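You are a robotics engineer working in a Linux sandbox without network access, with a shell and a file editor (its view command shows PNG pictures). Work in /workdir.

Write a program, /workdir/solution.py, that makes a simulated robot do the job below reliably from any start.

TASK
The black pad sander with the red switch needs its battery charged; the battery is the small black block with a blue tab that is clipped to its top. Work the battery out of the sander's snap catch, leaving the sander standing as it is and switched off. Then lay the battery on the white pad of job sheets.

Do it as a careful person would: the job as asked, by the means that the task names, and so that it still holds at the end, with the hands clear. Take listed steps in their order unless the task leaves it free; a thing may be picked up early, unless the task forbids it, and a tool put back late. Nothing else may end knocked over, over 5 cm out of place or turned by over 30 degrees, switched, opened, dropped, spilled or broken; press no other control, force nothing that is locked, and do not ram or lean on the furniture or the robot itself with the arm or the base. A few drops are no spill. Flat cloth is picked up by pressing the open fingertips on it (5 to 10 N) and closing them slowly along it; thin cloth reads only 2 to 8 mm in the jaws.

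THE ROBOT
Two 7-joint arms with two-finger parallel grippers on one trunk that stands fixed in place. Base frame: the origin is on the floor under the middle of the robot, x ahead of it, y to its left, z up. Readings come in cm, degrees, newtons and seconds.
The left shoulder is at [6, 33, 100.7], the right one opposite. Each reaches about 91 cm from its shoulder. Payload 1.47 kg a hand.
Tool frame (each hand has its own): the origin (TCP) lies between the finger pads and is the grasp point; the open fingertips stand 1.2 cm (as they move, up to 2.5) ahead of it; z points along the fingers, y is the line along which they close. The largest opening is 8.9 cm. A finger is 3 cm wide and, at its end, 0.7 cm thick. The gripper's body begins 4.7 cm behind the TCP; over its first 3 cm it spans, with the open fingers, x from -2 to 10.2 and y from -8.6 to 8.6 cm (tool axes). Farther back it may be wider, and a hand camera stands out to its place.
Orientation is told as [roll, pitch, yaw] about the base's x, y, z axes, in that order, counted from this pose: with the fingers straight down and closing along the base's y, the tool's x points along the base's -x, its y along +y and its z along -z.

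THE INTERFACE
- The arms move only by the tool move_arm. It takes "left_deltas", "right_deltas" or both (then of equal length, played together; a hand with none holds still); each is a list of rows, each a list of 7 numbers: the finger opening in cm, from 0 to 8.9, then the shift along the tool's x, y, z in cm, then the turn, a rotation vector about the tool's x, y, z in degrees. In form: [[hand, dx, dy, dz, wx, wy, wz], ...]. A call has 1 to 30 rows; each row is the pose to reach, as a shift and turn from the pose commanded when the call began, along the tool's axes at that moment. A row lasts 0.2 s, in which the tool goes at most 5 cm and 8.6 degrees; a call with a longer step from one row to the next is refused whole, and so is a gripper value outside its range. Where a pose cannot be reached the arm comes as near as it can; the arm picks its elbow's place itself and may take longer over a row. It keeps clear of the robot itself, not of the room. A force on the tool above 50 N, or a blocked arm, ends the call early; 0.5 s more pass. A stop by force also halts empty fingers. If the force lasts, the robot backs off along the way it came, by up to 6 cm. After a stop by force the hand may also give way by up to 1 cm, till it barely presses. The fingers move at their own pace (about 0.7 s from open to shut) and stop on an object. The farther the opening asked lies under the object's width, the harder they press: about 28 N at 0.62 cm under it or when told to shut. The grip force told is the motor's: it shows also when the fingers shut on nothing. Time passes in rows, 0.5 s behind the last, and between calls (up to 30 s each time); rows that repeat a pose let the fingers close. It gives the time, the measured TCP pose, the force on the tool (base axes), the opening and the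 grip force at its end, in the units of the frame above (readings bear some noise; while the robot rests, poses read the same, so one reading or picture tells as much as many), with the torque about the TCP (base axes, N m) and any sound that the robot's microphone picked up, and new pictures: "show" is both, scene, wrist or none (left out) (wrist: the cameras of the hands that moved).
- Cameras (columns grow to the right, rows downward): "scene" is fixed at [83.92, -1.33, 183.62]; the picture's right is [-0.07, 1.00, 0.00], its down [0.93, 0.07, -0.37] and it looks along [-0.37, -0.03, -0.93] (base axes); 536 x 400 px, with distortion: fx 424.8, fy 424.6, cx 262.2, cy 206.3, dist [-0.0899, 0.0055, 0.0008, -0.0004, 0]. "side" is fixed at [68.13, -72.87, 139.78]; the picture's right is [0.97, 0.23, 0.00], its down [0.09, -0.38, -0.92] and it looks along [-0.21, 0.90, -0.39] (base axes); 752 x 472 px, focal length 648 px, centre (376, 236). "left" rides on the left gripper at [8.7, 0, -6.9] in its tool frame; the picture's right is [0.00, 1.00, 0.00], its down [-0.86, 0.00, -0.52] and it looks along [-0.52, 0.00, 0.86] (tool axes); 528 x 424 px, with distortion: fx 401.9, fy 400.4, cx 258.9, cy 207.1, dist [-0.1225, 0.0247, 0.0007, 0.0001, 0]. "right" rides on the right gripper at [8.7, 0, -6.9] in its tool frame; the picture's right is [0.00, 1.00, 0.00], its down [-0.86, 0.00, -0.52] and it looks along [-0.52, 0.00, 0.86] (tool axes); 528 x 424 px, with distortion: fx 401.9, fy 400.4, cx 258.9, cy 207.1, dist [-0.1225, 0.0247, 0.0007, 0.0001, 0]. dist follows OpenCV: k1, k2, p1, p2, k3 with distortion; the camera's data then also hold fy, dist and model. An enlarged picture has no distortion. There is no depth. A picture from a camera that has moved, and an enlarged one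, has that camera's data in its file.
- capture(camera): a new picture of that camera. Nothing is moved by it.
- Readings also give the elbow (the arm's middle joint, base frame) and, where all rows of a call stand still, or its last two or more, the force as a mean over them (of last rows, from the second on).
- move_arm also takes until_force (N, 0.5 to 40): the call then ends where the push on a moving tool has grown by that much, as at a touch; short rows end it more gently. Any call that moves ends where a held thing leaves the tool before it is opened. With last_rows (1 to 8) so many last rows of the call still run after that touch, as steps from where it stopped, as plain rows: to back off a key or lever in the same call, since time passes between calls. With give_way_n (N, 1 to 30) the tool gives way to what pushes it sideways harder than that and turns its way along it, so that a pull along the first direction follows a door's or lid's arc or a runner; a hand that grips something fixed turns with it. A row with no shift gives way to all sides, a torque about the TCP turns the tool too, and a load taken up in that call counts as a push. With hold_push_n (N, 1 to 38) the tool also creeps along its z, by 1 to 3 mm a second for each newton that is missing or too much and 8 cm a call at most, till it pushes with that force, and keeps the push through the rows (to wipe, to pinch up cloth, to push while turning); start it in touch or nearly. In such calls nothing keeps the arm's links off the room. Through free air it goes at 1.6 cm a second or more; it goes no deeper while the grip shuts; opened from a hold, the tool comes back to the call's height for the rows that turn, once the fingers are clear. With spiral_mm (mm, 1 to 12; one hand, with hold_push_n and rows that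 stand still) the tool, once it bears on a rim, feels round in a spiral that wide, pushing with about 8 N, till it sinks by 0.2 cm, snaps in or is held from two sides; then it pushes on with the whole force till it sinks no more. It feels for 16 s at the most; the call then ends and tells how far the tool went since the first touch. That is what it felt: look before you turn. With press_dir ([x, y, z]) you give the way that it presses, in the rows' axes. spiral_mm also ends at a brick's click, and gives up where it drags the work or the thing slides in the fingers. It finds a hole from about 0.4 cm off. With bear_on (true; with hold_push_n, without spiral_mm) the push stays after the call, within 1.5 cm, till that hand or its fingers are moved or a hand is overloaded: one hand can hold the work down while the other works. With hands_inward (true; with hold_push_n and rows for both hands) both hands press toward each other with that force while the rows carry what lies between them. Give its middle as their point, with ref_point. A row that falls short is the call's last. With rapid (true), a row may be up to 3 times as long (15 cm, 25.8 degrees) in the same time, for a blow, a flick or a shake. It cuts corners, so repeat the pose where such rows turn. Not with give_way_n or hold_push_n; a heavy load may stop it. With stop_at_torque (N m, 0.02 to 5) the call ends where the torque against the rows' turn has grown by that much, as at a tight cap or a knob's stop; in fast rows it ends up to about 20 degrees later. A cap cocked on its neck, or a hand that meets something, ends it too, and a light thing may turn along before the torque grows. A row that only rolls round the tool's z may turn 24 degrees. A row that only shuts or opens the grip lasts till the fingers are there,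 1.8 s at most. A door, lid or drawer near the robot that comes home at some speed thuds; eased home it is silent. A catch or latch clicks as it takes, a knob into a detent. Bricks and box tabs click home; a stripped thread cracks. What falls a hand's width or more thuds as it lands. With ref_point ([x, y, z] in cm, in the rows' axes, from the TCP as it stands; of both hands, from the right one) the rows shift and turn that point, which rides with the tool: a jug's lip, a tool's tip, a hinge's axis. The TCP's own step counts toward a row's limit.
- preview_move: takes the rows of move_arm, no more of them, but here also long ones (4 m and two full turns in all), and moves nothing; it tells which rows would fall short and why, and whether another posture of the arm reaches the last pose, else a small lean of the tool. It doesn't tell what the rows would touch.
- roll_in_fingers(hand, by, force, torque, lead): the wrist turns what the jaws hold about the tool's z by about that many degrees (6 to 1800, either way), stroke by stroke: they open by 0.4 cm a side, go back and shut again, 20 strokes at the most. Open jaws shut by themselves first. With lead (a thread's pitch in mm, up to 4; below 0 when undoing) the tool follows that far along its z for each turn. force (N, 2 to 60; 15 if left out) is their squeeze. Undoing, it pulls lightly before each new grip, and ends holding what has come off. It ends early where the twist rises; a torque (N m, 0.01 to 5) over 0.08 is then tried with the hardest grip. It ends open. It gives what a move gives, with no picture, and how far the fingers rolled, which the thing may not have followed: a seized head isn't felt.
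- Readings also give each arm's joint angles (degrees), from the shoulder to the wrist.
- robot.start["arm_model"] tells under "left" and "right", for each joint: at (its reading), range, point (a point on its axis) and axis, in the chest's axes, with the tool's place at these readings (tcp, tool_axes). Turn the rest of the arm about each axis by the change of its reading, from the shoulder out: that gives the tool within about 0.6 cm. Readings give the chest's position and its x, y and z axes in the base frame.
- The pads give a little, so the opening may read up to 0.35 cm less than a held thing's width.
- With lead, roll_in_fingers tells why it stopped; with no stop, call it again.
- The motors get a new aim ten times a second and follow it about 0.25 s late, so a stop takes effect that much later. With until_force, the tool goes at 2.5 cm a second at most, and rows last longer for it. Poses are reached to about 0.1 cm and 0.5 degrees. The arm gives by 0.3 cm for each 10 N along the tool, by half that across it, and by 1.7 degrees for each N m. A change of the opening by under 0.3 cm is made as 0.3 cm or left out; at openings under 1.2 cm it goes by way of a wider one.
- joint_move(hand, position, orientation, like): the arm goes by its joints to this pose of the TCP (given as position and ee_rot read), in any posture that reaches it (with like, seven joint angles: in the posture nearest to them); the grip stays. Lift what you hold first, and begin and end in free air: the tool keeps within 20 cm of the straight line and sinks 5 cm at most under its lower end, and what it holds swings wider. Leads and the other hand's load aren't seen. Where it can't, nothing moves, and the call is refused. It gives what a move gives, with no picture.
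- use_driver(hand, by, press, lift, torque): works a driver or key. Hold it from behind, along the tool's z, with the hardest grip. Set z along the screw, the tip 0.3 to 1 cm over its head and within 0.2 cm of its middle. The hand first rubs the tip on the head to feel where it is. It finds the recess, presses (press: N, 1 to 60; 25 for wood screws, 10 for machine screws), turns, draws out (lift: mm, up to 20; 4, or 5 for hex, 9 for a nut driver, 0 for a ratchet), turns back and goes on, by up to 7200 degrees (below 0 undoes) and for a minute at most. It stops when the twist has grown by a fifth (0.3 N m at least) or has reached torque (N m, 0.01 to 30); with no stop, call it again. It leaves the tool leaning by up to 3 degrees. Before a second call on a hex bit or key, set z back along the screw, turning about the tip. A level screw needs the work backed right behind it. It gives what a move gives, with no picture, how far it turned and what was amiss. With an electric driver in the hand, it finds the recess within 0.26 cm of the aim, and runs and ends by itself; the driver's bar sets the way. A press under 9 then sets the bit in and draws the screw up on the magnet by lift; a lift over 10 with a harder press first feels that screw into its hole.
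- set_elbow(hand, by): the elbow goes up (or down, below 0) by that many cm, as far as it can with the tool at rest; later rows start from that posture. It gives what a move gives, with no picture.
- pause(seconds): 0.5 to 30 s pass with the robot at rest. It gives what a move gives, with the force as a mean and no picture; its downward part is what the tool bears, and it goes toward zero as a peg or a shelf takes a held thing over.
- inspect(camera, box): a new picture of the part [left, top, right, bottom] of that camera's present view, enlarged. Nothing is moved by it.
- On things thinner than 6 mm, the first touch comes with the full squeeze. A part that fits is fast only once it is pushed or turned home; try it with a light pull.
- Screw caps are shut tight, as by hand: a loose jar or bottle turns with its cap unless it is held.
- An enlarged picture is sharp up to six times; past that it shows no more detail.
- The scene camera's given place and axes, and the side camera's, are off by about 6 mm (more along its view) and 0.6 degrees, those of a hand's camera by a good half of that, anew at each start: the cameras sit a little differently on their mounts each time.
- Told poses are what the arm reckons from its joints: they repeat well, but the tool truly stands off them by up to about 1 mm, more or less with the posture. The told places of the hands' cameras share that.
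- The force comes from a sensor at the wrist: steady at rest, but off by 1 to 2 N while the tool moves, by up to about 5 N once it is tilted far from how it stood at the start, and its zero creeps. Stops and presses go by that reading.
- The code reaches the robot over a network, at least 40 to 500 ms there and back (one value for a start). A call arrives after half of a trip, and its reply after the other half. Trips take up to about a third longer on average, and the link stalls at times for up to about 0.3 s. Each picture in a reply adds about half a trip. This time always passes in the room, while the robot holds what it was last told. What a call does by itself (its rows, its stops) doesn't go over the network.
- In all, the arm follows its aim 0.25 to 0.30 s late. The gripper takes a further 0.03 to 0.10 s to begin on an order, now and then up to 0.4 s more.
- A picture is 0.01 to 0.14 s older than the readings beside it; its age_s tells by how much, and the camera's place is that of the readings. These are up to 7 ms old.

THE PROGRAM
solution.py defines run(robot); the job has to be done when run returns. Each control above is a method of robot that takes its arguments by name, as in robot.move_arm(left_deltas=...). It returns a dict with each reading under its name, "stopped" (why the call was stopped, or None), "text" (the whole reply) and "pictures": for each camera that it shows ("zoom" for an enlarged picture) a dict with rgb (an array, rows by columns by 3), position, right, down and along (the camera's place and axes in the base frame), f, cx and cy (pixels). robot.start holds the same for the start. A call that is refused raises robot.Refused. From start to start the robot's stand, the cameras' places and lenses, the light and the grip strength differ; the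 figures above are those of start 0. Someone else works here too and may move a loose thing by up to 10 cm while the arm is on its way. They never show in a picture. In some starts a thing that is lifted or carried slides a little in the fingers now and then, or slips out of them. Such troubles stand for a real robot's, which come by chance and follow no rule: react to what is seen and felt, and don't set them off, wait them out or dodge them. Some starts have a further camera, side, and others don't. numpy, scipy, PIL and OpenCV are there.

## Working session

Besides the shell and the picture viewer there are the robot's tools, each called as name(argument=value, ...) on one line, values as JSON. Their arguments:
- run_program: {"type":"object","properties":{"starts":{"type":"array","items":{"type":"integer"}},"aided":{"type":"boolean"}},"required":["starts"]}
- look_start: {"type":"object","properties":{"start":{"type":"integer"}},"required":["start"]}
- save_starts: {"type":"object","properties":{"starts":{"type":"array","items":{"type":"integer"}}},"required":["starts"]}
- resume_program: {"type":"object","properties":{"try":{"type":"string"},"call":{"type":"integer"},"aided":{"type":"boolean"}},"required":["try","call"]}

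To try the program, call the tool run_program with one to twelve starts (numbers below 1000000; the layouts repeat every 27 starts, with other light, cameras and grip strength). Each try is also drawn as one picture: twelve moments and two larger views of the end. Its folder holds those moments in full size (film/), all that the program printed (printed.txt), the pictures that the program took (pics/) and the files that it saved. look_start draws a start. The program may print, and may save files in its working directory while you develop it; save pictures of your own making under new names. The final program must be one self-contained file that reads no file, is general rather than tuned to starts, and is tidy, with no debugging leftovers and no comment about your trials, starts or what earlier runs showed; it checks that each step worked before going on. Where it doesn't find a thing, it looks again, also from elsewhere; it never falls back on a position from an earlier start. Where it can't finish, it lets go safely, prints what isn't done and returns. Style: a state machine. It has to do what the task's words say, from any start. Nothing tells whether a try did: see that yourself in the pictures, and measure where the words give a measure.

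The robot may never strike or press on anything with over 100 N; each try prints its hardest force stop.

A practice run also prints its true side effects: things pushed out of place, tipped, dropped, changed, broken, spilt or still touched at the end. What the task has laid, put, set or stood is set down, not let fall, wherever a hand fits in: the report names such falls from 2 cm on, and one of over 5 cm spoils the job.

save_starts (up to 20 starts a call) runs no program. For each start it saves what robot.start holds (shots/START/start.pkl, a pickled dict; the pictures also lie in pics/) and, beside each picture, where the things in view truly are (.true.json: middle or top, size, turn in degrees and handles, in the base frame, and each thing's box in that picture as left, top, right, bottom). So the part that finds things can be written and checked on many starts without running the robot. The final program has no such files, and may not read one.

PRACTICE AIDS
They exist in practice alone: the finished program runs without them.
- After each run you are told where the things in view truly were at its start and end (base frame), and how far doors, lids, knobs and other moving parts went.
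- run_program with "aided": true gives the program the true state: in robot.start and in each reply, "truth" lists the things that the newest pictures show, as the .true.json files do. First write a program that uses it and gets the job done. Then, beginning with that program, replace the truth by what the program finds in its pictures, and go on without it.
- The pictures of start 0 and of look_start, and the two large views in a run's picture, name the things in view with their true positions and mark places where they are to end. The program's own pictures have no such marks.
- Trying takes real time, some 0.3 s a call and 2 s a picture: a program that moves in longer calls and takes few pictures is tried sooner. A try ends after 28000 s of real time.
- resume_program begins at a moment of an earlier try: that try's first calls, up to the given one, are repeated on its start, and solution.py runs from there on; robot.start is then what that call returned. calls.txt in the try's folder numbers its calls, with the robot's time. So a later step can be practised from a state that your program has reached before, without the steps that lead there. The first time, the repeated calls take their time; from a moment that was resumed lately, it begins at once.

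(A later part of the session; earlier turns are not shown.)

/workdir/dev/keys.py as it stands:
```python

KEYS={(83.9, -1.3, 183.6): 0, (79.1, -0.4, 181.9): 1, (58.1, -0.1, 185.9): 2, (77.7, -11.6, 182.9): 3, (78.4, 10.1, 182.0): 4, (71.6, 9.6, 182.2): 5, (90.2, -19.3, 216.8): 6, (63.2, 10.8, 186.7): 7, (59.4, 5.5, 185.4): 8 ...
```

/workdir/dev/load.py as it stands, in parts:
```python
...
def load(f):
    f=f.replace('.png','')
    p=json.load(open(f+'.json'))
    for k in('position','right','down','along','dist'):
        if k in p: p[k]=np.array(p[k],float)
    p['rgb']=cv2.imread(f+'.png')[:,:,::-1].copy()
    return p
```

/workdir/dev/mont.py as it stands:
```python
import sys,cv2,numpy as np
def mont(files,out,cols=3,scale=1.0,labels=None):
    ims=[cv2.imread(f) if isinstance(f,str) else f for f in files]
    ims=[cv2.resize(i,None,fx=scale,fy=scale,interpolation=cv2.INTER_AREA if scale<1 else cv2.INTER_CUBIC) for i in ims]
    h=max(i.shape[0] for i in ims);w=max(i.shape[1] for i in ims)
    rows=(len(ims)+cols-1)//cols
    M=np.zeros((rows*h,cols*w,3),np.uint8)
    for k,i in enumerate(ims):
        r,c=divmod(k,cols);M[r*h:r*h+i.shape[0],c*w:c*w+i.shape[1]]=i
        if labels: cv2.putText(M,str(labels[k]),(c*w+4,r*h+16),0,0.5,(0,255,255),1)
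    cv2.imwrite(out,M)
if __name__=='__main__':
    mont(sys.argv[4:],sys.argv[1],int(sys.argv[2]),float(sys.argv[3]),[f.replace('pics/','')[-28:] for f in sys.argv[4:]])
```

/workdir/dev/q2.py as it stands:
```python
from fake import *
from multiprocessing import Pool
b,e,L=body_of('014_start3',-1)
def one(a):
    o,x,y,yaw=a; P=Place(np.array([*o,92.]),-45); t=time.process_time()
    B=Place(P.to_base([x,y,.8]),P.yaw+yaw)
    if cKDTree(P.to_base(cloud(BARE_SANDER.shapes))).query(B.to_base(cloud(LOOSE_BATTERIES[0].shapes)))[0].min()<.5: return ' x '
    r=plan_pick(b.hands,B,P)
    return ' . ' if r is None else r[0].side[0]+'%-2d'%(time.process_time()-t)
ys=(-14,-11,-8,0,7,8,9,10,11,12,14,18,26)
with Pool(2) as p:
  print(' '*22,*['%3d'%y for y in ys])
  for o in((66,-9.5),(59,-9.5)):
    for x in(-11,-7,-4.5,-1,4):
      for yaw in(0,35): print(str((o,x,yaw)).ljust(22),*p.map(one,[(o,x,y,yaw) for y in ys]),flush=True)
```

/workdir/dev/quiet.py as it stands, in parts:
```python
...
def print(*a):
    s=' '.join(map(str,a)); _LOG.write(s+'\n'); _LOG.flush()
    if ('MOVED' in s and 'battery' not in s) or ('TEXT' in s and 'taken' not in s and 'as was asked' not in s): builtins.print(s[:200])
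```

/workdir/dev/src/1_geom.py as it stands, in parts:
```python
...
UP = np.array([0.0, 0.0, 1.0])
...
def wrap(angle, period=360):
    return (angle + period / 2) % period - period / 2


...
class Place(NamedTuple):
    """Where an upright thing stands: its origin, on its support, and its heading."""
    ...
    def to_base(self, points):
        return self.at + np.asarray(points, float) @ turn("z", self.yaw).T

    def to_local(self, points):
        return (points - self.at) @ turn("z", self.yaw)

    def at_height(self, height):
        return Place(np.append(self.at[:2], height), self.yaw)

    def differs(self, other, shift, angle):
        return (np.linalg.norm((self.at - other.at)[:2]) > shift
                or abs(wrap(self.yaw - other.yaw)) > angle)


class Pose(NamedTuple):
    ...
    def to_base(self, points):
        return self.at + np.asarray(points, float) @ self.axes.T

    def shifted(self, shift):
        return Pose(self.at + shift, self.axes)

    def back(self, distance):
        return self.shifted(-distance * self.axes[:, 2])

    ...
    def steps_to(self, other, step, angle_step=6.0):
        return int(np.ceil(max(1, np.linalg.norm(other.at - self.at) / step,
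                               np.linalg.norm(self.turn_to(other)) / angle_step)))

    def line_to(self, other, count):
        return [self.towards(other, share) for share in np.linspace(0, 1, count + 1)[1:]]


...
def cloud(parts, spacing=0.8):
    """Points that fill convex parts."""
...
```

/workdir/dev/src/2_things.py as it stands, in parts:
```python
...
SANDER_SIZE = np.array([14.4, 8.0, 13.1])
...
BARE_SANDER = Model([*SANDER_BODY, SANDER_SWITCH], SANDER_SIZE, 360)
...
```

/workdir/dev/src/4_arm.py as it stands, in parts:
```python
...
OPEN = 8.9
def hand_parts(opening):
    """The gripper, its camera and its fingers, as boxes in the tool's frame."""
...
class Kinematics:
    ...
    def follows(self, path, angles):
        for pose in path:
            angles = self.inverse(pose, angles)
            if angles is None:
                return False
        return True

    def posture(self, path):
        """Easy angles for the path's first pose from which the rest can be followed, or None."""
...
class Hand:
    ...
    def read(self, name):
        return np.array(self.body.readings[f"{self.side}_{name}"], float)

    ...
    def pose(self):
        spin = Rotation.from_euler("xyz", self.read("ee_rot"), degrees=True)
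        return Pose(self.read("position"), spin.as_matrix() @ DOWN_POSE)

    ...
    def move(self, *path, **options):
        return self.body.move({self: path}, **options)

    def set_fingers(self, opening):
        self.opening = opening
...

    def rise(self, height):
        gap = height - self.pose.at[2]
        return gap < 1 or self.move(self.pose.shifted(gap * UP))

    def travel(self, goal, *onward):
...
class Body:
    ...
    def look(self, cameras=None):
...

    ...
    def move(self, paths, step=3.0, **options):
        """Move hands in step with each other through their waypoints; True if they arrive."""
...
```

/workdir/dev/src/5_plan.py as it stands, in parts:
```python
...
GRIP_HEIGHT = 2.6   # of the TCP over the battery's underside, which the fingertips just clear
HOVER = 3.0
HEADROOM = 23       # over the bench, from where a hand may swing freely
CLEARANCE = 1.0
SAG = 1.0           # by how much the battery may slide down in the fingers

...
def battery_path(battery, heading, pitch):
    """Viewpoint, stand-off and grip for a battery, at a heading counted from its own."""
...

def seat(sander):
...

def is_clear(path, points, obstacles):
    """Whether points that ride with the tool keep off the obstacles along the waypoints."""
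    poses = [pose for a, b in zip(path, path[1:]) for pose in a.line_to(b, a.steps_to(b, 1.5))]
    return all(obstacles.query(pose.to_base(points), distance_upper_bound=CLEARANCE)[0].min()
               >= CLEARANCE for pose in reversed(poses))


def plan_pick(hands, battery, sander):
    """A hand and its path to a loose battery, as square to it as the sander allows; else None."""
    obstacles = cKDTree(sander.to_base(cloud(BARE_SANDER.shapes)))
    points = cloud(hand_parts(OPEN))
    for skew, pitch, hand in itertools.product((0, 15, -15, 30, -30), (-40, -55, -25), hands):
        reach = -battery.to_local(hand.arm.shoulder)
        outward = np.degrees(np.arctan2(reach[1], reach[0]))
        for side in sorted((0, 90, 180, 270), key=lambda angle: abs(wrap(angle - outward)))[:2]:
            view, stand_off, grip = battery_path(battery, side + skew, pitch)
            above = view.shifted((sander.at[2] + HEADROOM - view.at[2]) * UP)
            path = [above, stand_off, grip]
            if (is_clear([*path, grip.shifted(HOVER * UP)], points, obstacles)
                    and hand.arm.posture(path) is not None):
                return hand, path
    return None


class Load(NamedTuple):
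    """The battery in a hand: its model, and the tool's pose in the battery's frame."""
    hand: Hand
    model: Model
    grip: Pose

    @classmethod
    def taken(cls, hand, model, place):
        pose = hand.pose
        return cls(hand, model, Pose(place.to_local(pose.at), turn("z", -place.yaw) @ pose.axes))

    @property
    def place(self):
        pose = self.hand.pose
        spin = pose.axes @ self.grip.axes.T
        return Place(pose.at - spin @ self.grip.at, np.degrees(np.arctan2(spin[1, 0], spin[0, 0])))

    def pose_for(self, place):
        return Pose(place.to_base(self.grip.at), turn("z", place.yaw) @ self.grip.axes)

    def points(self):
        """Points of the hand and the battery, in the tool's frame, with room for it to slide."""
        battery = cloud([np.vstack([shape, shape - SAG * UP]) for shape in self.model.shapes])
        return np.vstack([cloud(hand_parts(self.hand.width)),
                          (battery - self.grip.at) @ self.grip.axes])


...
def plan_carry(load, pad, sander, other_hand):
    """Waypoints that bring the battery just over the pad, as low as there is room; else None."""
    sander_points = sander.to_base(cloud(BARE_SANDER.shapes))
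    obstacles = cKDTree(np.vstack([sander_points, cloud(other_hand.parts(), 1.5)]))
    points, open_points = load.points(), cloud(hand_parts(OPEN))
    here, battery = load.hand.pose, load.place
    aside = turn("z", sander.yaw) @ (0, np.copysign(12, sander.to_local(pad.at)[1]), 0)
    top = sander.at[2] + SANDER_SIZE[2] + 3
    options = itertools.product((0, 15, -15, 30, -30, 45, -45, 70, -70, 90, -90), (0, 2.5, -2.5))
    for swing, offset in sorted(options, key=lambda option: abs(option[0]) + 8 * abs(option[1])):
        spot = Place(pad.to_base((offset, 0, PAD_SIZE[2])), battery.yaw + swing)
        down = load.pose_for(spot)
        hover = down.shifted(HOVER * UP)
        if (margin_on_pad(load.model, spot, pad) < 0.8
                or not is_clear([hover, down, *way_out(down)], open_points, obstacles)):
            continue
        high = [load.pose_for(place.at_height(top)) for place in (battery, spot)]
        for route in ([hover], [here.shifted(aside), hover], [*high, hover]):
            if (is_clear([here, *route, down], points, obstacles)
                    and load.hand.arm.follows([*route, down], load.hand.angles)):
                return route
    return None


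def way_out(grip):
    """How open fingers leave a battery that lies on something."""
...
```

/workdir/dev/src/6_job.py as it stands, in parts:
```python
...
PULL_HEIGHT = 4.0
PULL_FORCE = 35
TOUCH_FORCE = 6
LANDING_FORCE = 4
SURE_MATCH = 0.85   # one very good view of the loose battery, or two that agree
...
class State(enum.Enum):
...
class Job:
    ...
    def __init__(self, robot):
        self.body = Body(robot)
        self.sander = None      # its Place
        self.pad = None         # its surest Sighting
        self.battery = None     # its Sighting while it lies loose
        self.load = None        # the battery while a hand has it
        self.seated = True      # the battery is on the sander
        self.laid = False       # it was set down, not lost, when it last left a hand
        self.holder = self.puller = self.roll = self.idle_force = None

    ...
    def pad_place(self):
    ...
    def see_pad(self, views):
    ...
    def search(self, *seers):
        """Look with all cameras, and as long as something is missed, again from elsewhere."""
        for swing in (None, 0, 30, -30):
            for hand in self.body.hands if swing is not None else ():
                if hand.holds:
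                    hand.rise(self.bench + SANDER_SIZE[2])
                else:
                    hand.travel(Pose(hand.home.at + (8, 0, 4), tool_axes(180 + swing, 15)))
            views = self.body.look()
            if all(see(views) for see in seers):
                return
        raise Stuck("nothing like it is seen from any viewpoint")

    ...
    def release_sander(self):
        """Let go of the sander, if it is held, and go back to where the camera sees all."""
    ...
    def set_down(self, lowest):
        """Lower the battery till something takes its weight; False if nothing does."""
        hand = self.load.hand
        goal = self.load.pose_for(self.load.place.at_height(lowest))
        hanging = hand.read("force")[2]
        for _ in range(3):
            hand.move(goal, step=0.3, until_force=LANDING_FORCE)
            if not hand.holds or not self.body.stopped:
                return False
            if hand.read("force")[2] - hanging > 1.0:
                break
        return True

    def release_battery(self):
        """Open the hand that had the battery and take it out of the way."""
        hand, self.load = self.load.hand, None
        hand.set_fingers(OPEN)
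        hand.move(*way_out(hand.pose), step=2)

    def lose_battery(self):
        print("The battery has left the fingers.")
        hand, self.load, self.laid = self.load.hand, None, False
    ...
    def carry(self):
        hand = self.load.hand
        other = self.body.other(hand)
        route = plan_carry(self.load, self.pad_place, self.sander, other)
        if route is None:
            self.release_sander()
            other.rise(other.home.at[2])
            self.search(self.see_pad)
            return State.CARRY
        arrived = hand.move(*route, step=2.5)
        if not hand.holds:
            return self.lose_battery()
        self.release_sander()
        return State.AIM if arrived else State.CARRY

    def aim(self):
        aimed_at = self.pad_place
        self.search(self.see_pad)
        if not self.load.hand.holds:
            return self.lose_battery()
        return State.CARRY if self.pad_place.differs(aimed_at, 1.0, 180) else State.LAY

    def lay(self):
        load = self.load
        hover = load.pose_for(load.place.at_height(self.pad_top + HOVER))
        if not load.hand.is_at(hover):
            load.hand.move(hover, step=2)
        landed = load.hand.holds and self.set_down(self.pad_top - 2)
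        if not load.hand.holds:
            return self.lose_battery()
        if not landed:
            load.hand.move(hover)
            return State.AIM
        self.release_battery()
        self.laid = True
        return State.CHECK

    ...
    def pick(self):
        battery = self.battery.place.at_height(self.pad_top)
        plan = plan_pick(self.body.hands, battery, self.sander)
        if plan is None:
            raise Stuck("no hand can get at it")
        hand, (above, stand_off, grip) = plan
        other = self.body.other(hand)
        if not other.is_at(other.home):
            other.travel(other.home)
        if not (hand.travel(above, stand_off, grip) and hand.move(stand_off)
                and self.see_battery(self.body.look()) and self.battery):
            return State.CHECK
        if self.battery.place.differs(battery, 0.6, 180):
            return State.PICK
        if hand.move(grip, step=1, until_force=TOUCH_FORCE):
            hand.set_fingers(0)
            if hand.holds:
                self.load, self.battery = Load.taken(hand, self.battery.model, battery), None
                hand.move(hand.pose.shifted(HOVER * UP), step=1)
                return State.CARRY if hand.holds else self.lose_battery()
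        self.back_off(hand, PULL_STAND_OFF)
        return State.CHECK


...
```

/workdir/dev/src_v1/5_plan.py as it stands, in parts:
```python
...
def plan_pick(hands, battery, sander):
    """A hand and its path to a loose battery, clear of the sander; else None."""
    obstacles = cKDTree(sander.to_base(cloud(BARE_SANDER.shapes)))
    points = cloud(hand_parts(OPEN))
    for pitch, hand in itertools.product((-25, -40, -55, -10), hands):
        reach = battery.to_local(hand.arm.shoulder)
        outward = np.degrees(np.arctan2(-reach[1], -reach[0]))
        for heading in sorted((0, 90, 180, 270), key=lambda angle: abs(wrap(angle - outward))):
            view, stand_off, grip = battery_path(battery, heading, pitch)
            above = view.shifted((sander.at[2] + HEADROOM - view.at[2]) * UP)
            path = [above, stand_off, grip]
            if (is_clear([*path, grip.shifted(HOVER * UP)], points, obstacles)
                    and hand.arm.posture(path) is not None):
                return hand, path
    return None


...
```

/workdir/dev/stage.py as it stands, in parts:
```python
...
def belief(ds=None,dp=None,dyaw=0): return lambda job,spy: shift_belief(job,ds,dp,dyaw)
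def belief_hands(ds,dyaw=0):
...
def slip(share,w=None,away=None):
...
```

View /workdir/runs/015_start16/film.png

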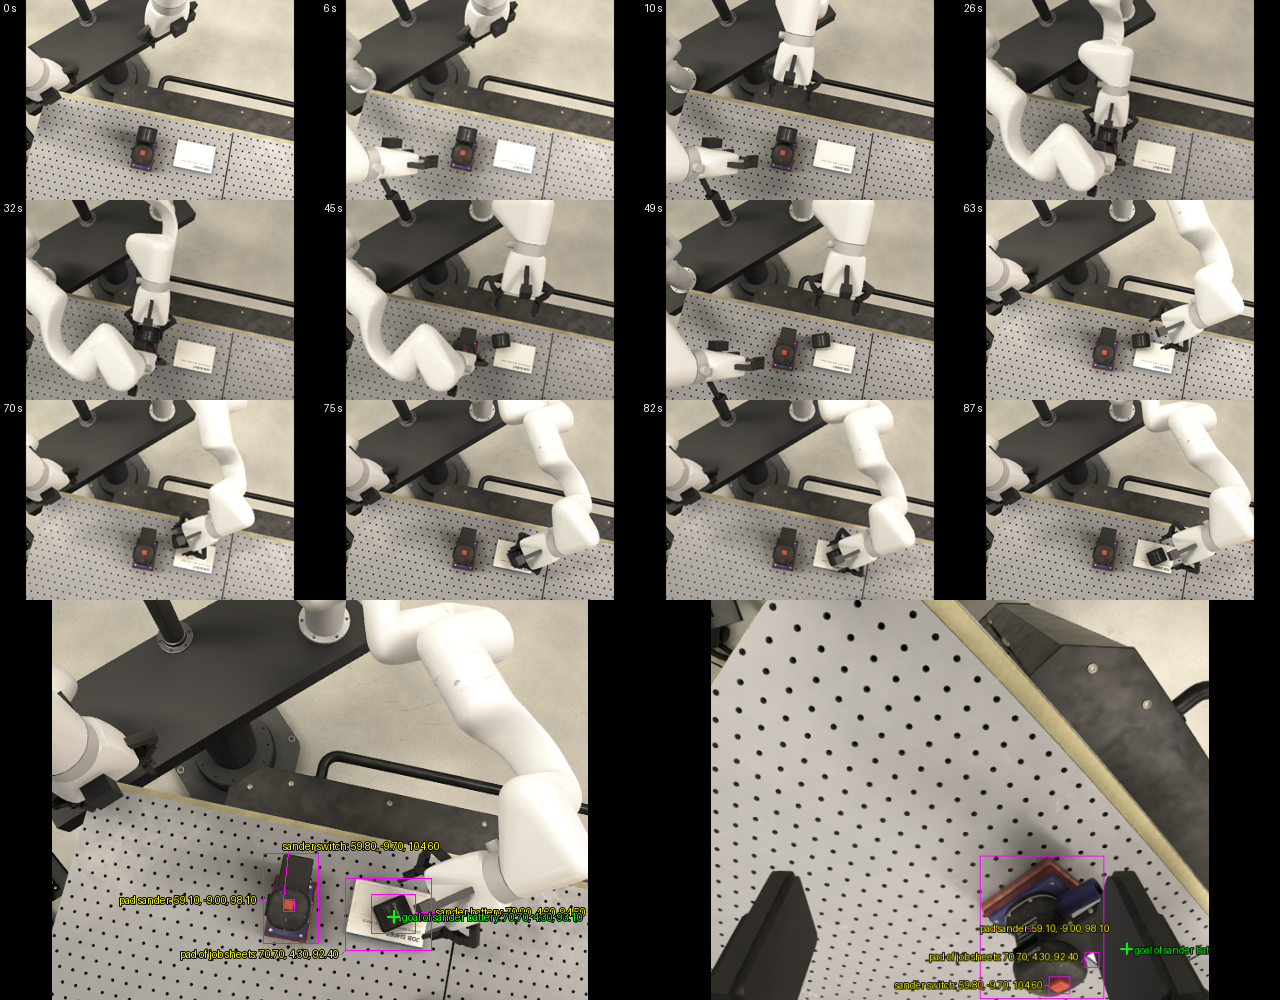

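```bash
cd /workdir; grep -n "held" runs/015_start12/trace.txt | cut -c1-330; ls runs/015_start12 runs/015_start12/film; sed -n 50,66p runs/015_start12/calls.txt | cut -c1-250; cd dev; python3 - <<'EOF'
from vload import *
L=pickle.load(open('/workdir/runs/015_start12/views.pkl','rb')); ims=[]
for e in L['log']:
    t=e['read']['time_s']
    if 75<t<95:
        b=e['truth']['sander battery']; print(t,e['cam'],b['centre'],b['yaw'],b['tilt'],b['size'] if 'size' in b else '')
        if e['cam']!='right': ims.append(cv2.resize(e['pic']['rgb'][:,:,::-1],(420,330)))
mont(ims,'m1.png',3)
EOF
```

```text
61:      move_arm 89.5 left [70.35, 4.72, 99.02] [-0.5, 40.5, 151.9] F[0.1, -1.1, 1.8] w0.0 J[ 22.  22.   2. 102.   7.  15. -10.] ['stopped in row 1 (left hand): the held thing left the tool; the commanded pose is now the measured one']
63:      move_arm 90.7 left [68.8, 5.56, 102.31] [-0.5, 40.4, 151.9] F[-0.5, -0.1, -0.2] w0.0 J[ 22.  17.   1. 104.   7.  19. -10.] ['stopped in row 3 (left hand): the held thing left the tool; the commanded pose is now the measured one']
runs/015_start12:
calls.txt
film
film.png
pics
printed.txt
solution.py
trace.txt
views.pkl

runs/015_start12/film:
00_0s.png
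01_9s.png
02_24s.png
03_41s.png
04_46s.png
05_64s.png
06_72s.png
07_88s.png
08_93s.png
09_101s.png
10_112s.png
11_128s.png
50 82.5 s move_arm
51 84.8 s move_arm
52 86.2 s move_arm
53 87.7 s move_arm
54 87.8 s capture
55 88.0 s capture
56 88.3 s capture
57 89.5 s move_arm
58 90.7 s move_arm
59 93.4 s move_arm
60 93.5 s capture
61 93.8 s capture
62 94.0 s capture
63 96.3 s move_arm
64 98.0 s move_arm
65 99.2 s joint_move
66 100.9 s move_arm
75.9 scene [63.9, 4.1, 94.5] -26.0 180 [5.0, 6.2, 3.4]
75.9 right [63.9, 4.1, 94.5] -26.0 180 [5.0, 6.2, 3.4]
75.9 left [63.9, 4.1, 94.5] -26.0 180 [5.0, 6.2, 3.4]
87.7 scene [70.9, 4.5, 94.5] -28.0 180 [5.0, 6.2, 3.4]
87.7 right [70.9, 4.5, 94.5] -28.0 180 [5.0, 6.2, 3.4]
87.7 left [71.0, 4.5, 94.5] -28.0 179 [5.0, 6.2, 3.4]
93.4 scene [72.7, 6.7, 94.5] -30.0 180 [5.0, 6.2, 3.4]
93.4 right [72.7, 6.7, 94.5] -30.0 180 [5.0, 6.2, 3.4]
93.4 left [72.7, 6.7, 94.5] -30.0 180 [5.0, 6.2, 3.4]
```

View /workdir/dev/m1.png

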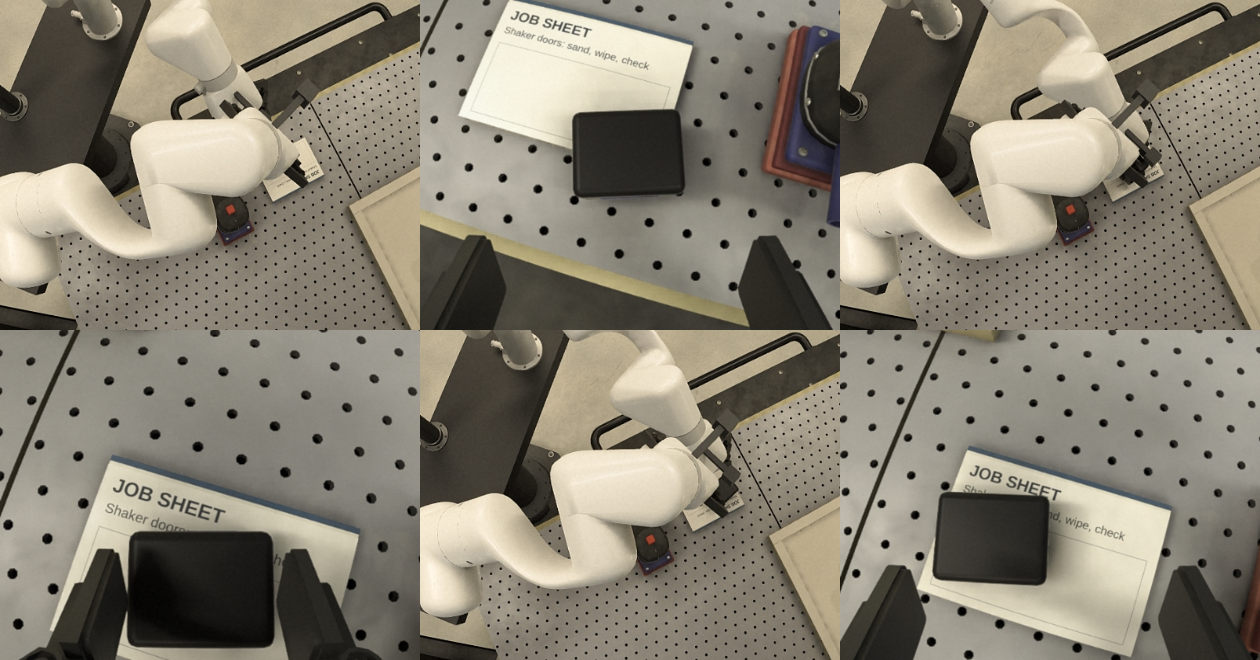

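```bash
cd /workdir; python3 - <<'EOF'
p='dev/src/4_arm.py'; s=open(p).read()
s=s.replace('''        gap = height - self.pose.at[2]
        return gap < 1 or self.move(self.pose.shifted(gap * UP))
''','''        """Go up to a height, and in toward the shoulder if the arm is too short for that."""
        for inward in (0.0, 0.15):
            here = self.pose
            aside = inward * (self.arm.shoulder - here.at)[:2]
            gap = height - here.at[2]
            if gap < 1 or self.move(here.shifted(np.append(aside, gap))):
                return True
            if self.body.stopped:
                break
        return False
''')
open(p,'w').write(s)
p='dev/src/5_plan.py'; s=open(p).read()
s=s.replace("key=lambda angle: abs(wrap(angle - outward)))[:2]:","key=lambda angle: abs(wrap(angle - outward))):")
s=s.replace("follows([*route, down], load.hand.angles)","follows([*route, down, *way_out(down)], load.hand.angles)")
s=s.replace('''    top = sander.at[2] + SANDER_SIZE[2] + 3
''','').replace('''        high = [load.pose_for(place.at_height(top)) for place in (battery, spot)]
        for route in ([hover], [here.shifted(aside), hover], [*high, hover]):
''','''        for route in ([hover], [here.shifted(aside), hover], [*load.arch(spot, sander), hover]):
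''').replace('''    def points(self):''','''    def arch(self, place, sander):
        """Up and across to over a place, high enough to pass over the sander."""
        height = sander.at[2] + SANDER_SIZE[2] + 3
        return [self.pose_for(end.at_height(height)) for end in (self.place, place)]

    def points(self):''')
open(p,'w').write(s)
p='dev/src/6_job.py'; s=open(p).read()
s=s.replace('''                if hand.holds:
                    hand.rise(self.bench + SANDER_SIZE[2])
''','''                if self.load and hand is self.load.hand:
                    lookout = Place(seat(self.sander).at, self.load.place.yaw)
                    hand.move(*self.load.arch(lookout, self.sander))
''')
s=s.replace('''        hand.move(*way_out(hand.pose), step=2)
        hand.set_fingers(OPEN)
        self.release_sander()
''','''        near, far = way_out(hand.pose)
        hand.move(near, step=2)
        hand.set_fingers(OPEN)
        hand.move(far, step=2)
        self.release_sander()
''')
a=s.index('    def aim(self)'); b=s.index('    def lay(self)')
s=s[:a]+'''    def aim(self):
        aimed_at = self.pad_place
        if not self.see_pad(self.body.look()) and not self.pad_sought:
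            self.pad_sought = True
            self.search(self.see_pad)
            return State.CARRY
        self.pad_sought = False
        return State.CARRY if self.pad_place.differs(aimed_at, 1.0, 180) else State.LAY

'''+s[b:]
s=s.replace('''        self.holder = self.puller = self.roll''','''        self.pad_sought = False  # the pad was just seen from afar, since the hand hid it
        self.holder = self.puller = self.roll''')
s=s.replace('''        hand = self.load.hand
        other = self.body.other(hand)
        route =''','''        hand = self.load.hand
        if not hand.holds:
            return self.lose_battery()
        other = self.body.other(hand)
        route =''').replace('''        arrived = hand.move(*route, step=2.5)
        if not hand.holds:
            return self.lose_battery()
        self.release_sander()
        return State.AIM if arrived else State.CARRY
''','''        if not (hand.move(*route, step=2.5) and hand.holds):
            return State.CARRY
        self.release_sander()
        return State.AIM
''')
s=s.replace('''        if self.battery.place.differs(battery, 0.6, 180):
            return State.PICK
        if hand.move(grip, step=1, until_force=TOUCH_FORCE):
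''','''        planned, battery = battery, self.battery.place.at_height(self.pad_top)
        if battery.differs(planned, 1.2, 180):
            return State.PICK
        grip = grip.shifted(battery.at - planned.at)
        if hand.move(grip.back(7), grip, step=1, until_force=TOUCH_FORCE):
''').replace('''                hand.move(hand.pose.shifted(HOVER * UP), step=1)
                return State.CARRY if hand.holds else self.lose_battery()
''','''                hand.move(hand.pose.shifted(LIFT * UP), step=1)
                return State.CARRY
''').replace("PULL_FORCE = 35\n","PULL_FORCE = 35\nLIFT = 7.0\n")
open(p,'w').write(s)
EOF
cd dev; sed -i 's/^ys=.*/ys=(7,7.5,8,9,10,11,12)/; s/for x in(-11,-7,-4.5,-1,4)/for x in(-6,-5,-4,-1)/; s/for yaw in(0,35)/for yaw in(0,10,-20)/' q2.py; time python3 q2.py
```

```text
                         7   7   8   9  10  11  12
((66, -9.5), -6, 0)     x  l0  l1  l1  l0  l0  l0 
((66, -9.5), -6, 10)   l0  l0  l0  l0  l0  l0  l0 
((66, -9.5), -6, -20)  l0  l0  l0  l0  l0  l0  l0 
((66, -9.5), -5, 0)     x   .   .  l1  l0  l0  l0 
((66, -9.5), -5, 10)   l0  l0  l0  l0  l1  l0  l0 
((66, -9.5), -5, -20)   x   x  l0  l0  l0  l0  l0 
((66, -9.5), -4, 0)     x   x   .  l1  l0  l0  l0 
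((66, -9.5), -4, 10)    x  l0  l0   .  l1  l1  l0 
((66, -9.5), -4, -20)   x   x  l0  l0  l0  l0  l0 
((66, -9.5), -1, 0)     x   .   .   .  l1  l0  l0 
((66, -9.5), -1, 10)    x   .   .   .   .  l1  l0 
((66, -9.5), -1, -20)   x   x   x   .  l0  l0  l0 
((59, -9.5), -6, 0)     x  l0  l0  l0  l0  l0  l0 
((59, -9.5), -6, 10)   l0  l0  l0  l0  l0  l0  l0 
((59, -9.5), -6, -20)  l0  l0  l0  l0  l0  l0  l0 
((59, -9.5), -5, 0)     x  l0  l0  l0  l0  l0  l0 
((59, -9.5), -5, 10)   l0  l0  l0  l0  l0  l0  l0 
((59, -9.5), -5, -20)   x   x  l0  l0  l0  l0  l0 
((59, -9.5), -4, 0)     x   x  l0  l0  l0  l0  l0 
((59, -9.5), -4, 10)    x  l0  l0  l0  l0  l0  l0 
((59, -9.5), -4, -20)   x   x  l0  l0  l0  l0  l0 
((59, -9.5), -1, 0)     x   .   .   .  l1  l0  l0 
((59, -9.5), -1, 10)    x   .  l0  l0  l0  l0  l0 
((59, -9.5), -1, -20)   x   x   x  l0  l0  l0  l0 
real	0m48.494s
user	1m30.985s
sys	0m0.196s
```

```bash
cd /workdir; python3 - <<'EOF'
p='dev/src/5_plan.py'; s=open(p).read()
s=s.replace("CLEARANCE = 1.0\n","GAPS = (1.0, 0.4)   # to keep from things; the second only where there is no other way\n")
a=s.index('def is_clear'); b=s.index('class Load')
s=s[:a]+'''def is_clear(path, points, obstacles, gap):
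    """Whether points that ride with the tool keep off the obstacles along the waypoints."""
    poses = [pose for a, b in zip(path, path[1:]) for pose in a.line_to(b, a.steps_to(b, 1.5))]
    return all(obstacles.query(pose.to_base(points), distance_upper_bound=gap)[0].min() >= gap
               for pose in reversed(poses))


def plan_pick(hands, battery, sander):
    """A hand and its path to a loose battery, as square to it as the sander allows; else None."""
    obstacles = cKDTree(sander.to_base(cloud(BARE_SANDER.shapes)))
    points = cloud(hand_parts(OPEN))
    options = itertools.product(GAPS, (0, 15, -15, 30, -30), (-40, -55, -25), hands)
    for gap, skew, pitch, hand in options:
        reach = -battery.to_local(hand.arm.shoulder)
        outward = np.degrees(np.arctan2(reach[1], reach[0]))
        for side in sorted((0, 90, 180, 270), key=lambda angle: abs(wrap(angle - outward))):
            view, stand_off, grip = battery_path(battery, side + skew, pitch)
            above = view.shifted((sander.at[2] + HEADROOM - view.at[2]) * UP)
            path = [above, stand_off, grip]
            if (is_clear([*path, grip.shifted(LIFT * UP)], points, obstacles, gap)
                    and hand.arm.posture(path) is not None):
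                return hand, path
    return None


'''+s[b:]
s=s.replace('''    options = itertools.product((0, 15, -15, 30, -30, 45, -45, 70, -70, 90, -90), (0, 2.5, -2.5))
    for swing, offset in sorted(options, key=lambda option: abs(option[0]) + 8 * abs(option[1])):
''','''    spots = sorted(itertools.product(range(-90, 91, 15), (0, 2.5, -2.5)),
                   key=lambda spot: abs(spot[0]) + 8 * abs(spot[1]))
    for gap, (swing, offset) in itertools.product(GAPS, spots):
''').replace("open_points, obstacles)","open_points, obstacles, gap)").replace("down], points, obstacles)","down], points, obstacles, gap)")
s=s.replace("HOVER = 3.0\n","HOVER = 3.0\nLIFT = 7.0\n")
open(p,'w').write(s)
p='dev/src/6_job.py'; s=open(p).read()
s=s.replace("LIFT = 7.0\n","")
open(p,'w').write(s)
EOF
cd dev; sed -i 's/for o in((66,-9.5),(59,-9.5))/for o in((66,-9.5),)/' q2.py; time python3 q2.py
cat > scen.py <<'EOF'
SCEN={
14:dict(FIND=nosd,CARRY=slip(0.3)),
15:dict(FIND=nosd,CARRY=slip(0.4)),
18:dict(CARRY=slip(0.3)),
19:dict(FIND=nosd,CARRY=slip(0.8)),
21:dict(FIND=nosd,CARRY=belief(dp=(8,5))),
0:dict(FIND=nosd,CARRY=slip(0.3)),
3:dict(FIND=nosd,CARRY=slip(0.6)),
6:dict(FIND=nosd,CARRY=slip(0.4)),
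1:dict(FIND=nosd,CARRY=belief(dp=(-6,6))),
2:dict(FIND=nosd,CARRY=belief(dp=(4,0))),
4:dict(FIND=nosd,APPROACH=belief(ds=(7,-7),dp=(0,9))),
5:dict(FIND=nosd,HOLD=belief_hands((3,0))),
}
EOF
cd ..; dev/build.sh harness.py stage.py keys.py scen.py
```

```text
                         7   7   8   9  10  11  12
((66, -9.5), -6, 0)     x   .   .  l2  l0  l0  l0 
((66, -9.5), -6, 10)   l0  l0  l0  l1  l0  l0  l1 
((66, -9.5), -6, -20)  l0  l0  l0  l0  l0  l0  l0 
((66, -9.5), -5, 0)     x   .   .  l2  l0  l0  l0 
((66, -9.5), -5, 10)   l1  l1  l0  l0  l1  l0  l0 
((66, -9.5), -5, -20)   x   x  l0  l1  l0  l0  l0 
((66, -9.5), -4, 0)     x   x   .  l2  l0  l0  l0 
((66, -9.5), -4, 10)    x   .  l1   .  l1  l1  l0 
((66, -9.5), -4, -20)   x   x  l1  l1  l0  l0  l0 
((66, -9.5), -1, 0)     x   .   .   .  l1  l0  l0 
((66, -9.5), -1, 10)    x   .   .   .  l2  l1  l0 
((66, -9.5), -1, -20)   x   x   x  l1  l0  l0  l0 
1269 solution.py
real	0m44.536s
user	1m22.475s
sys	0m0.137s
```

run_program(starts=[14,15,18,19,21,0,3,6,1,2,4,5], aided=true)

```text
start 14: the program ran to its end; ended at 56 s after 32 calls; force stops 0; side effects: sander/battery was dropped, not set down; sander battery was let fall 13 cm into its place; picture: runs/016_start14/film.png
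truly, at the start (base frame, cm): pad sander middle [59.0, -9.5, 98.1], turned -45.0 degrees; sander battery middle [55.6, -6.1, 103.4], turned -45.0 degrees; pad of job sheets middle [70.7, 4.3, 92.4], turned -135.0 degrees; sander switch middle [59.7, -10.2, 104.6], slid to 0.0 (shut 0.0, open 1.0)
truly, at the end (base frame, cm): pad sander middle [59.0, -9.3, 98.1], turned -44.0 degrees; sander battery middle [61.6, -1.7, 93.7], turned -40.0 degrees; pad of job sheets middle [70.7, 4.3, 92.4], turned -135.0 degrees; sander switch middle [59.7, -10.0, 104.6], slid to 0.0 (shut 0.0, open 1.0)
truly, parts that move: sander switch slides from 0 (shut) to 10 (open) mm: 0 at the start, 0 to 0 on the way, 0 at the end
FIND APPROACH ALIGN HOLD GRIP PULL CARRY STAGED slip at [-4.69  7.17 13.74] CARRY The battery has left the fingers. CHECK PICK NOT DONE: the battery isn't known to lie on the pad; could not pick the battery up again (no hand can get at it). 56.3

start 15: the program ran to its end; ended at 128 s after 86 calls; force stops 0; side effects: sander/battery was dropped, not set down; sander battery was let fall 13 cm into its place; picture: runs/016_start15/film.png
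truly, at the start (base frame, cm): pad sander middle [62.5, -5.9, 98.1], turned -45.0 degrees; sander battery middle [59.1, -2.5, 103.4], turned -45.0 degrees; pad of job sheets middle [74.2, 7.8, 92.4], turned -135.0 degrees; sander switch middle [63.2, -6.6, 104.6], slid to 0.0 (shut 0.0, open 1.0)
truly, at the end (base frame, cm): pad sander middle [62.5, -5.8, 98.1], turned -45.0 degrees; sander battery middle [65.0, 3.4, 94.2], turned -22.0 degrees; pad of job sheets middle [74.2, 7.8, 92.4], turned -135.0 degrees; sander switch middle [63.2, -6.5, 104.6], slid to 0.0 (shut 0.0, open 1.0)
truly, parts that move: sander switch slides from 0 (shut) to 10 (open) mm: 0 at the start, 0 to 0 on the way, 0 at the end
FIND APPROACH ALIGN HOLD GRIP PULL CARRY STAGED slip at [-4.73  9.32 13.65] CARRY The battery has left the fingers. CHECK PICK CHECK PICK CHECK PICK PICK CHECK PICK NOT DONE: the battery isn't known to lie on the pad; could not pick the battery up again (no hand can get at it). 127.4

start 18: the program ran to its end; ended at 162 s after 94 calls; force stops 0; side effects: none; picture: runs/016_start18/film.png
truly, at the start (base frame, cm): pad sander middle [59.0, -9.5, 98.1], turned -45.0 degrees; sander battery middle [55.6, -6.1, 103.4], turned -45.0 degrees; pad of job sheets middle [70.7, 4.3, 92.4], turned -135.0 degrees; sander switch middle [59.7, -10.2, 104.6], slid to 0.0 (shut 0.0, open 1.0)
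truly, at the end (base frame, cm): pad sander middle [59.0, -9.5, 98.1], turned -44.0 degrees; sander battery middle [71.4, 4.6, 94.5], turned -19.0 degrees; pad of job sheets middle [71.3, 4.6, 92.4], turned -134.0 degrees; sander switch middle [59.7, -10.2, 104.6], slid to 0.0 (shut 0.0, open 1.0)
truly, parts that move: sander switch slides from 0 (shut) to 10 (open) mm: 0 at the start, 0 to 0 on the way, 0 at the end
FIND APPROACH ALIGN HOLD GRIP PULL CARRY STAGED slip at [-4.76  7.27 13.79] CARRY The battery has left the fingers. CHECK PICK CARRY The battery has left the fingers. CHECK PICK CHECK PICK CARRY AIM LAY CHECK Done: the battery lies on the pad. 161.4

start 19: the program ran to its end; ended at 88 s after 52 calls; force stops 0; side effects: sander/battery was dropped, not set down; sander battery was let fall 7 cm into its place; picture: runs/016_start19/film.png
truly, at the start (base frame, cm): pad sander middle [59.0, -9.5, 98.1], turned -45.0 degrees; sander battery middle [55.6, -6.1, 103.4], turned -45.0 degrees; pad of job sheets middle [70.7, 4.3, 92.4], turned -135.0 degrees; sander switch middle [59.7, -10.2, 104.6], slid to 0.0 (shut 0.0, open 1.0)
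truly, at the end (base frame, cm): pad sander middle [59.0, -9.4, 98.1], turned -44.0 degrees; sander battery middle [70.9, 4.1, 94.5], turned -43.0 degrees; pad of job sheets middle [70.7, 4.3, 92.4], turned -135.0 degrees; sander switch middle [59.7, -10.1, 104.6], slid to -0.0 (shut 0.0, open 1.0)
truly, parts that move: sander switch slides from 0 (shut) to 10 (open) mm: 0 at the start, 0 to 0 on the way, -0 at the end
FIND APPROACH ALIGN HOLD GRIP PULL CARRY STAGED slip at [-2.47 15.5   7.8 ] CARRY The battery has left the fingers. CHECK PICK CARRY AIM LAY CHECK Done: the battery lies on the pad. 87.7

start 21: the program ran to its end; ended at 64 s after 45 calls; force stops 0; side effects: none; picture: runs/016_start21/film.png
truly, at the start (base frame, cm): pad sander middle [59.0, -9.5, 98.1], turned -45.0 degrees; sander battery middle [55.6, -6.1, 103.4], turned -45.0 degrees; pad of job sheets middle [70.7, 4.3, 92.4], turned -135.0 degrees; sander switch middle [59.7, -10.2, 104.6], slid to 0.0 (shut 0.0, open 1.0)
truly, at the end (base frame, cm): pad sander middle [58.9, -9.5, 98.1], turned -45.0 degrees; sander battery middle [70.2, 5.1, 94.5], turned -44.0 degrees; pad of job sheets middle [70.7, 4.3, 92.4], turned -135.0 degrees; sander switch middle [59.7, -10.2, 104.6], slid to 0.0 (shut 0.0, open 1.0)
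truly, parts that move: sander switch slides from 0 (shut) to 10 (open) mm: 0 at the start, 0 to 0 on the way, 0 at the end
FIND APPROACH ALIGN HOLD GRIP PULL CARRY AIM CARRY AIM LAY CHECK Done: the battery lies on the pad. 64.0

start 0: the program ran to its end; ended at 58 s after 32 calls; force stops 0; side effects: sander/battery was dropped, not set down; sander battery was let fall 13 cm into its place; picture: runs/016_start0/film.png
truly, at the start (base frame, cm): pad sander middle [66.0, -9.5, 98.1], turned -45.0 degrees; sander battery middle [62.7, -6.1, 103.4], turned -45.0 degrees; pad of job sheets middle [77.8, 4.3, 92.4], turned -135.0 degrees; sander switch middle [66.8, -10.2, 104.6], slid to 0.0 (shut 0.0, open 1.0)
truly, at the end (base frame, cm): pad sander middle [66.1, -9.4, 98.1], turned -44.0 degrees; sander battery middle [68.2, -0.8, 93.7], turned -50.0 degrees; pad of job sheets middle [77.8, 4.3, 92.4], turned -135.0 degrees; sander switch middle [66.8, -10.1, 104.6], slid to -0.0 (shut 0.0, open 1.0)
truly, parts that move: sander switch slides from 0 (shut) to 10 (open) mm: 0 at the start, 0 to 0 on the way, -0 at the end
FIND APPROACH ALIGN HOLD GRIP PULL CARRY STAGED slip at [-4.7   7.29 13.77] CARRY The battery has left the fingers. CHECK PICK NOT DONE: the battery isn't known to lie on the pad; could not pick the battery up again (no hand can get at it). 57.8

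start 3: the program ran to its end; ended at 105 s after 51 calls; force stops 0; side effects: none; picture: runs/016_start3/film.png
truly, at the start (base frame, cm): pad sander middle [66.0, -9.5, 98.1], turned -45.0 degrees; sander battery middle [62.7, -6.1, 103.4], turned -45.0 degrees; pad of job sheets middle [77.8, 4.3, 92.4], turned -135.0 degrees; sander switch middle [66.8, -10.2, 104.6], slid to 0.0 (shut 0.0, open 1.0)
truly, at the end (base frame, cm): pad sander middle [66.0, -9.2, 98.1], turned -44.0 degrees; sander battery middle [77.8, 3.6, 94.5], turned -50.0 degrees; pad of job sheets middle [77.8, 4.3, 92.4], turned -135.0 degrees; sander switch middle [66.8, -9.9, 104.6], slid to 0.0 (shut 0.0, open 1.0)
truly, parts that move: sander switch slides from 0 (shut) to 10 (open) mm: 0 at the start, 0 to 0 on the way, 0 at the end; fan filter louvre turns from 0 (shut) to 80 (open) degrees: -0 at the start, -0 to -0 on the way, -0 at the end
FIND APPROACH ALIGN HOLD GRIP PULL CARRY STAGED slip at [-4.05 13.04 11.72] CARRY The battery has left the fingers. CHECK PICK CARRY AIM LAY CHECK Done: the battery lies on the pad. 105.2

start 6: the program ran to its end; ended at 51 s after 32 calls; force stops 0; side effects: sander/battery was dropped, not set down; sander battery was let fall 13 cm into its place; picture: runs/016_start6/film.png
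truly, at the start (base frame, cm): pad sander middle [66.0, -9.5, 98.1], turned -45.0 degrees; sander battery middle [62.7, -6.1, 103.4], turned -45.0 degrees; pad of job sheets middle [77.8, 4.3, 92.4], turned -135.0 degrees; sander switch middle [66.8, -10.2, 104.6], slid to 0.0 (shut 0.0, open 1.0)
truly, at the end (base frame, cm): pad sander middle [66.0, -9.6, 98.1], turned -45.0 degrees; sander battery middle [68.7, -1.8, 93.7], turned -32.0 degrees; pad of job sheets middle [77.8, 4.3, 92.4], turned -135.0 degrees; sander switch middle [66.7, -10.3, 104.6], slid to 0.0 (shut 0.0, open 1.0)
truly, parts that move: sander switch slides from 0 (shut) to 10 (open) mm: 0 at the start, 0 to 0 on the way, 0 at the end
FIND APPROACH ALIGN HOLD GRIP PULL CARRY STAGED slip at [-4.7   9.44 13.71] CARRY The battery has left the fingers. CHECK PICK NOT DONE: the battery isn't known to lie on the pad; could not pick the battery up again (no hand can get at it). 51.2

start 1: the program ran to its end; ended at 65 s after 37 calls; force stops 0; side effects: none; picture: runs/016_start1/film.png
truly, at the start (base frame, cm): pad sander middle [62.5, -5.9, 98.1], turned -45.0 degrees; sander battery middle [59.1, -2.5, 103.4], turned -45.0 degrees; pad of job sheets middle [74.2, 7.8, 92.4], turned -135.0 degrees; sander switch middle [63.2, -6.6, 104.6], slid to 0.0 (shut 0.0, open 1.0)
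truly, at the end (base frame, cm): pad sander middle [62.5, -5.9, 98.1], turned -45.0 degrees; sander battery middle [74.3, 7.8, 94.5], turned -45.0 degrees; pad of job sheets middle [74.2, 7.8, 92.4], turned -135.0 degrees; sander switch middle [63.2, -6.6, 104.6], slid to 0.0 (shut 0.0, open 1.0)
truly, parts that move: sander switch slides from 0 (shut) to 10 (open) mm: 0 at the start, 0 to 0 on the way, 0 at the end
FIND APPROACH ALIGN HOLD GRIP PULL CARRY AIM CARRY AIM LAY CHECK Done: the battery lies on the pad. 65.0

start 2: the program ran to its end; ended at 68 s after 49 calls; force stops 0; side effects: none; picture: runs/016_start2/film.png
truly, at the start (base frame, cm): pad sander middle [59.0, -9.5, 98.1], turned -45.0 degrees; sander battery middle [55.6, -6.1, 103.4], turned -45.0 degrees; pad of job sheets middle [70.7, 4.3, 92.4], turned -135.0 degrees; sander switch middle [59.7, -10.2, 104.6], slid to 0.0 (shut 0.0, open 1.0)
truly, at the end (base frame, cm): pad sander middle [59.0, -9.4, 98.1], turned -44.0 degrees; sander battery middle [70.4, 4.3, 94.5], turned -44.0 degrees; pad of job sheets middle [70.7, 4.3, 92.4], turned -135.0 degrees; sander switch middle [59.7, -10.1, 104.6], slid to 0.0 (shut 0.0, open 1.0)
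truly, parts that move: sander switch slides from 0 (shut) to 10 (open) mm: 0 at the start, 0 to 0 on the way, 0 at the end
FIND APPROACH ALIGN HOLD GRIP PULL CARRY AIM CARRY AIM CARRY AIM LAY CHECK Done: the battery lies on the pad. 67.9

start 4: the program ran to its end; ended at 49 s after 33 calls; force stops 0; side effects: none; picture: runs/016_start4/film.png
truly, at the start (base frame, cm): pad sander middle [62.5, -5.9, 98.1], turned -45.0 degrees; sander battery middle [59.1, -2.5, 103.4], turned -45.0 degrees; pad of job sheets middle [74.2, 7.8, 92.4], turned -135.0 degrees; sander switch middle [63.2, -6.6, 104.6], slid to 0.0 (shut 0.0, open 1.0)
truly, at the end (base frame, cm): pad sander middle [62.5, -5.9, 98.1], turned -45.0 degrees; sander battery middle [74.6, 8.2, 94.5], turned -45.0 degrees; pad of job sheets middle [74.2, 7.8, 92.4], turned -135.0 degrees; sander switch middle [63.2, -6.6, 104.6], slid to 0.0 (shut 0.0, open 1.0)
truly, parts that move: sander switch slides from 0 (shut) to 10 (open) mm: 0 at the start, 0 to 0 on the way, 0 at the end
FIND APPROACH ALIGN HOLD GRIP PULL CARRY AIM LAY CHECK Done: the battery lies on the pad. 49.0

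start 5: the program ran to its end; ended at 66 s after 43 calls; force stops 0; side effects: none; picture: runs/016_start5/film.png
truly, at the start (base frame, cm): pad sander middle [59.0, -9.5, 98.1], turned -45.0 degrees; sander battery middle [55.6, -6.1, 103.4], turned -45.0 degrees; pad of job sheets middle [70.7, 4.3, 92.4], turned -135.0 degrees; sander switch middle [59.7, -10.2, 104.6], slid to 0.0 (shut 0.0, open 1.0)
truly, at the end (base frame, cm): pad sander middle [59.0, -9.1, 98.1], turned -44.0 degrees; sander battery middle [70.4, 4.2, 94.5], turned -44.0 degrees; pad of job sheets middle [70.7, 4.3, 92.4], turned -135.0 degrees; sander switch middle [59.7, -9.8, 104.6], slid to 0.0 (shut 0.0, open 1.0)
truly, parts that move: sander switch slides from 0 (shut) to 10 (open) mm: 0 at the start, 0 to 0 on the way, 0 at the end
FIND APPROACH ALIGN HOLD ALIGN ALIGN HOLD GRIP PULL CARRY AIM LAY CHECK Done: the battery lies on the pad. 65.7
```

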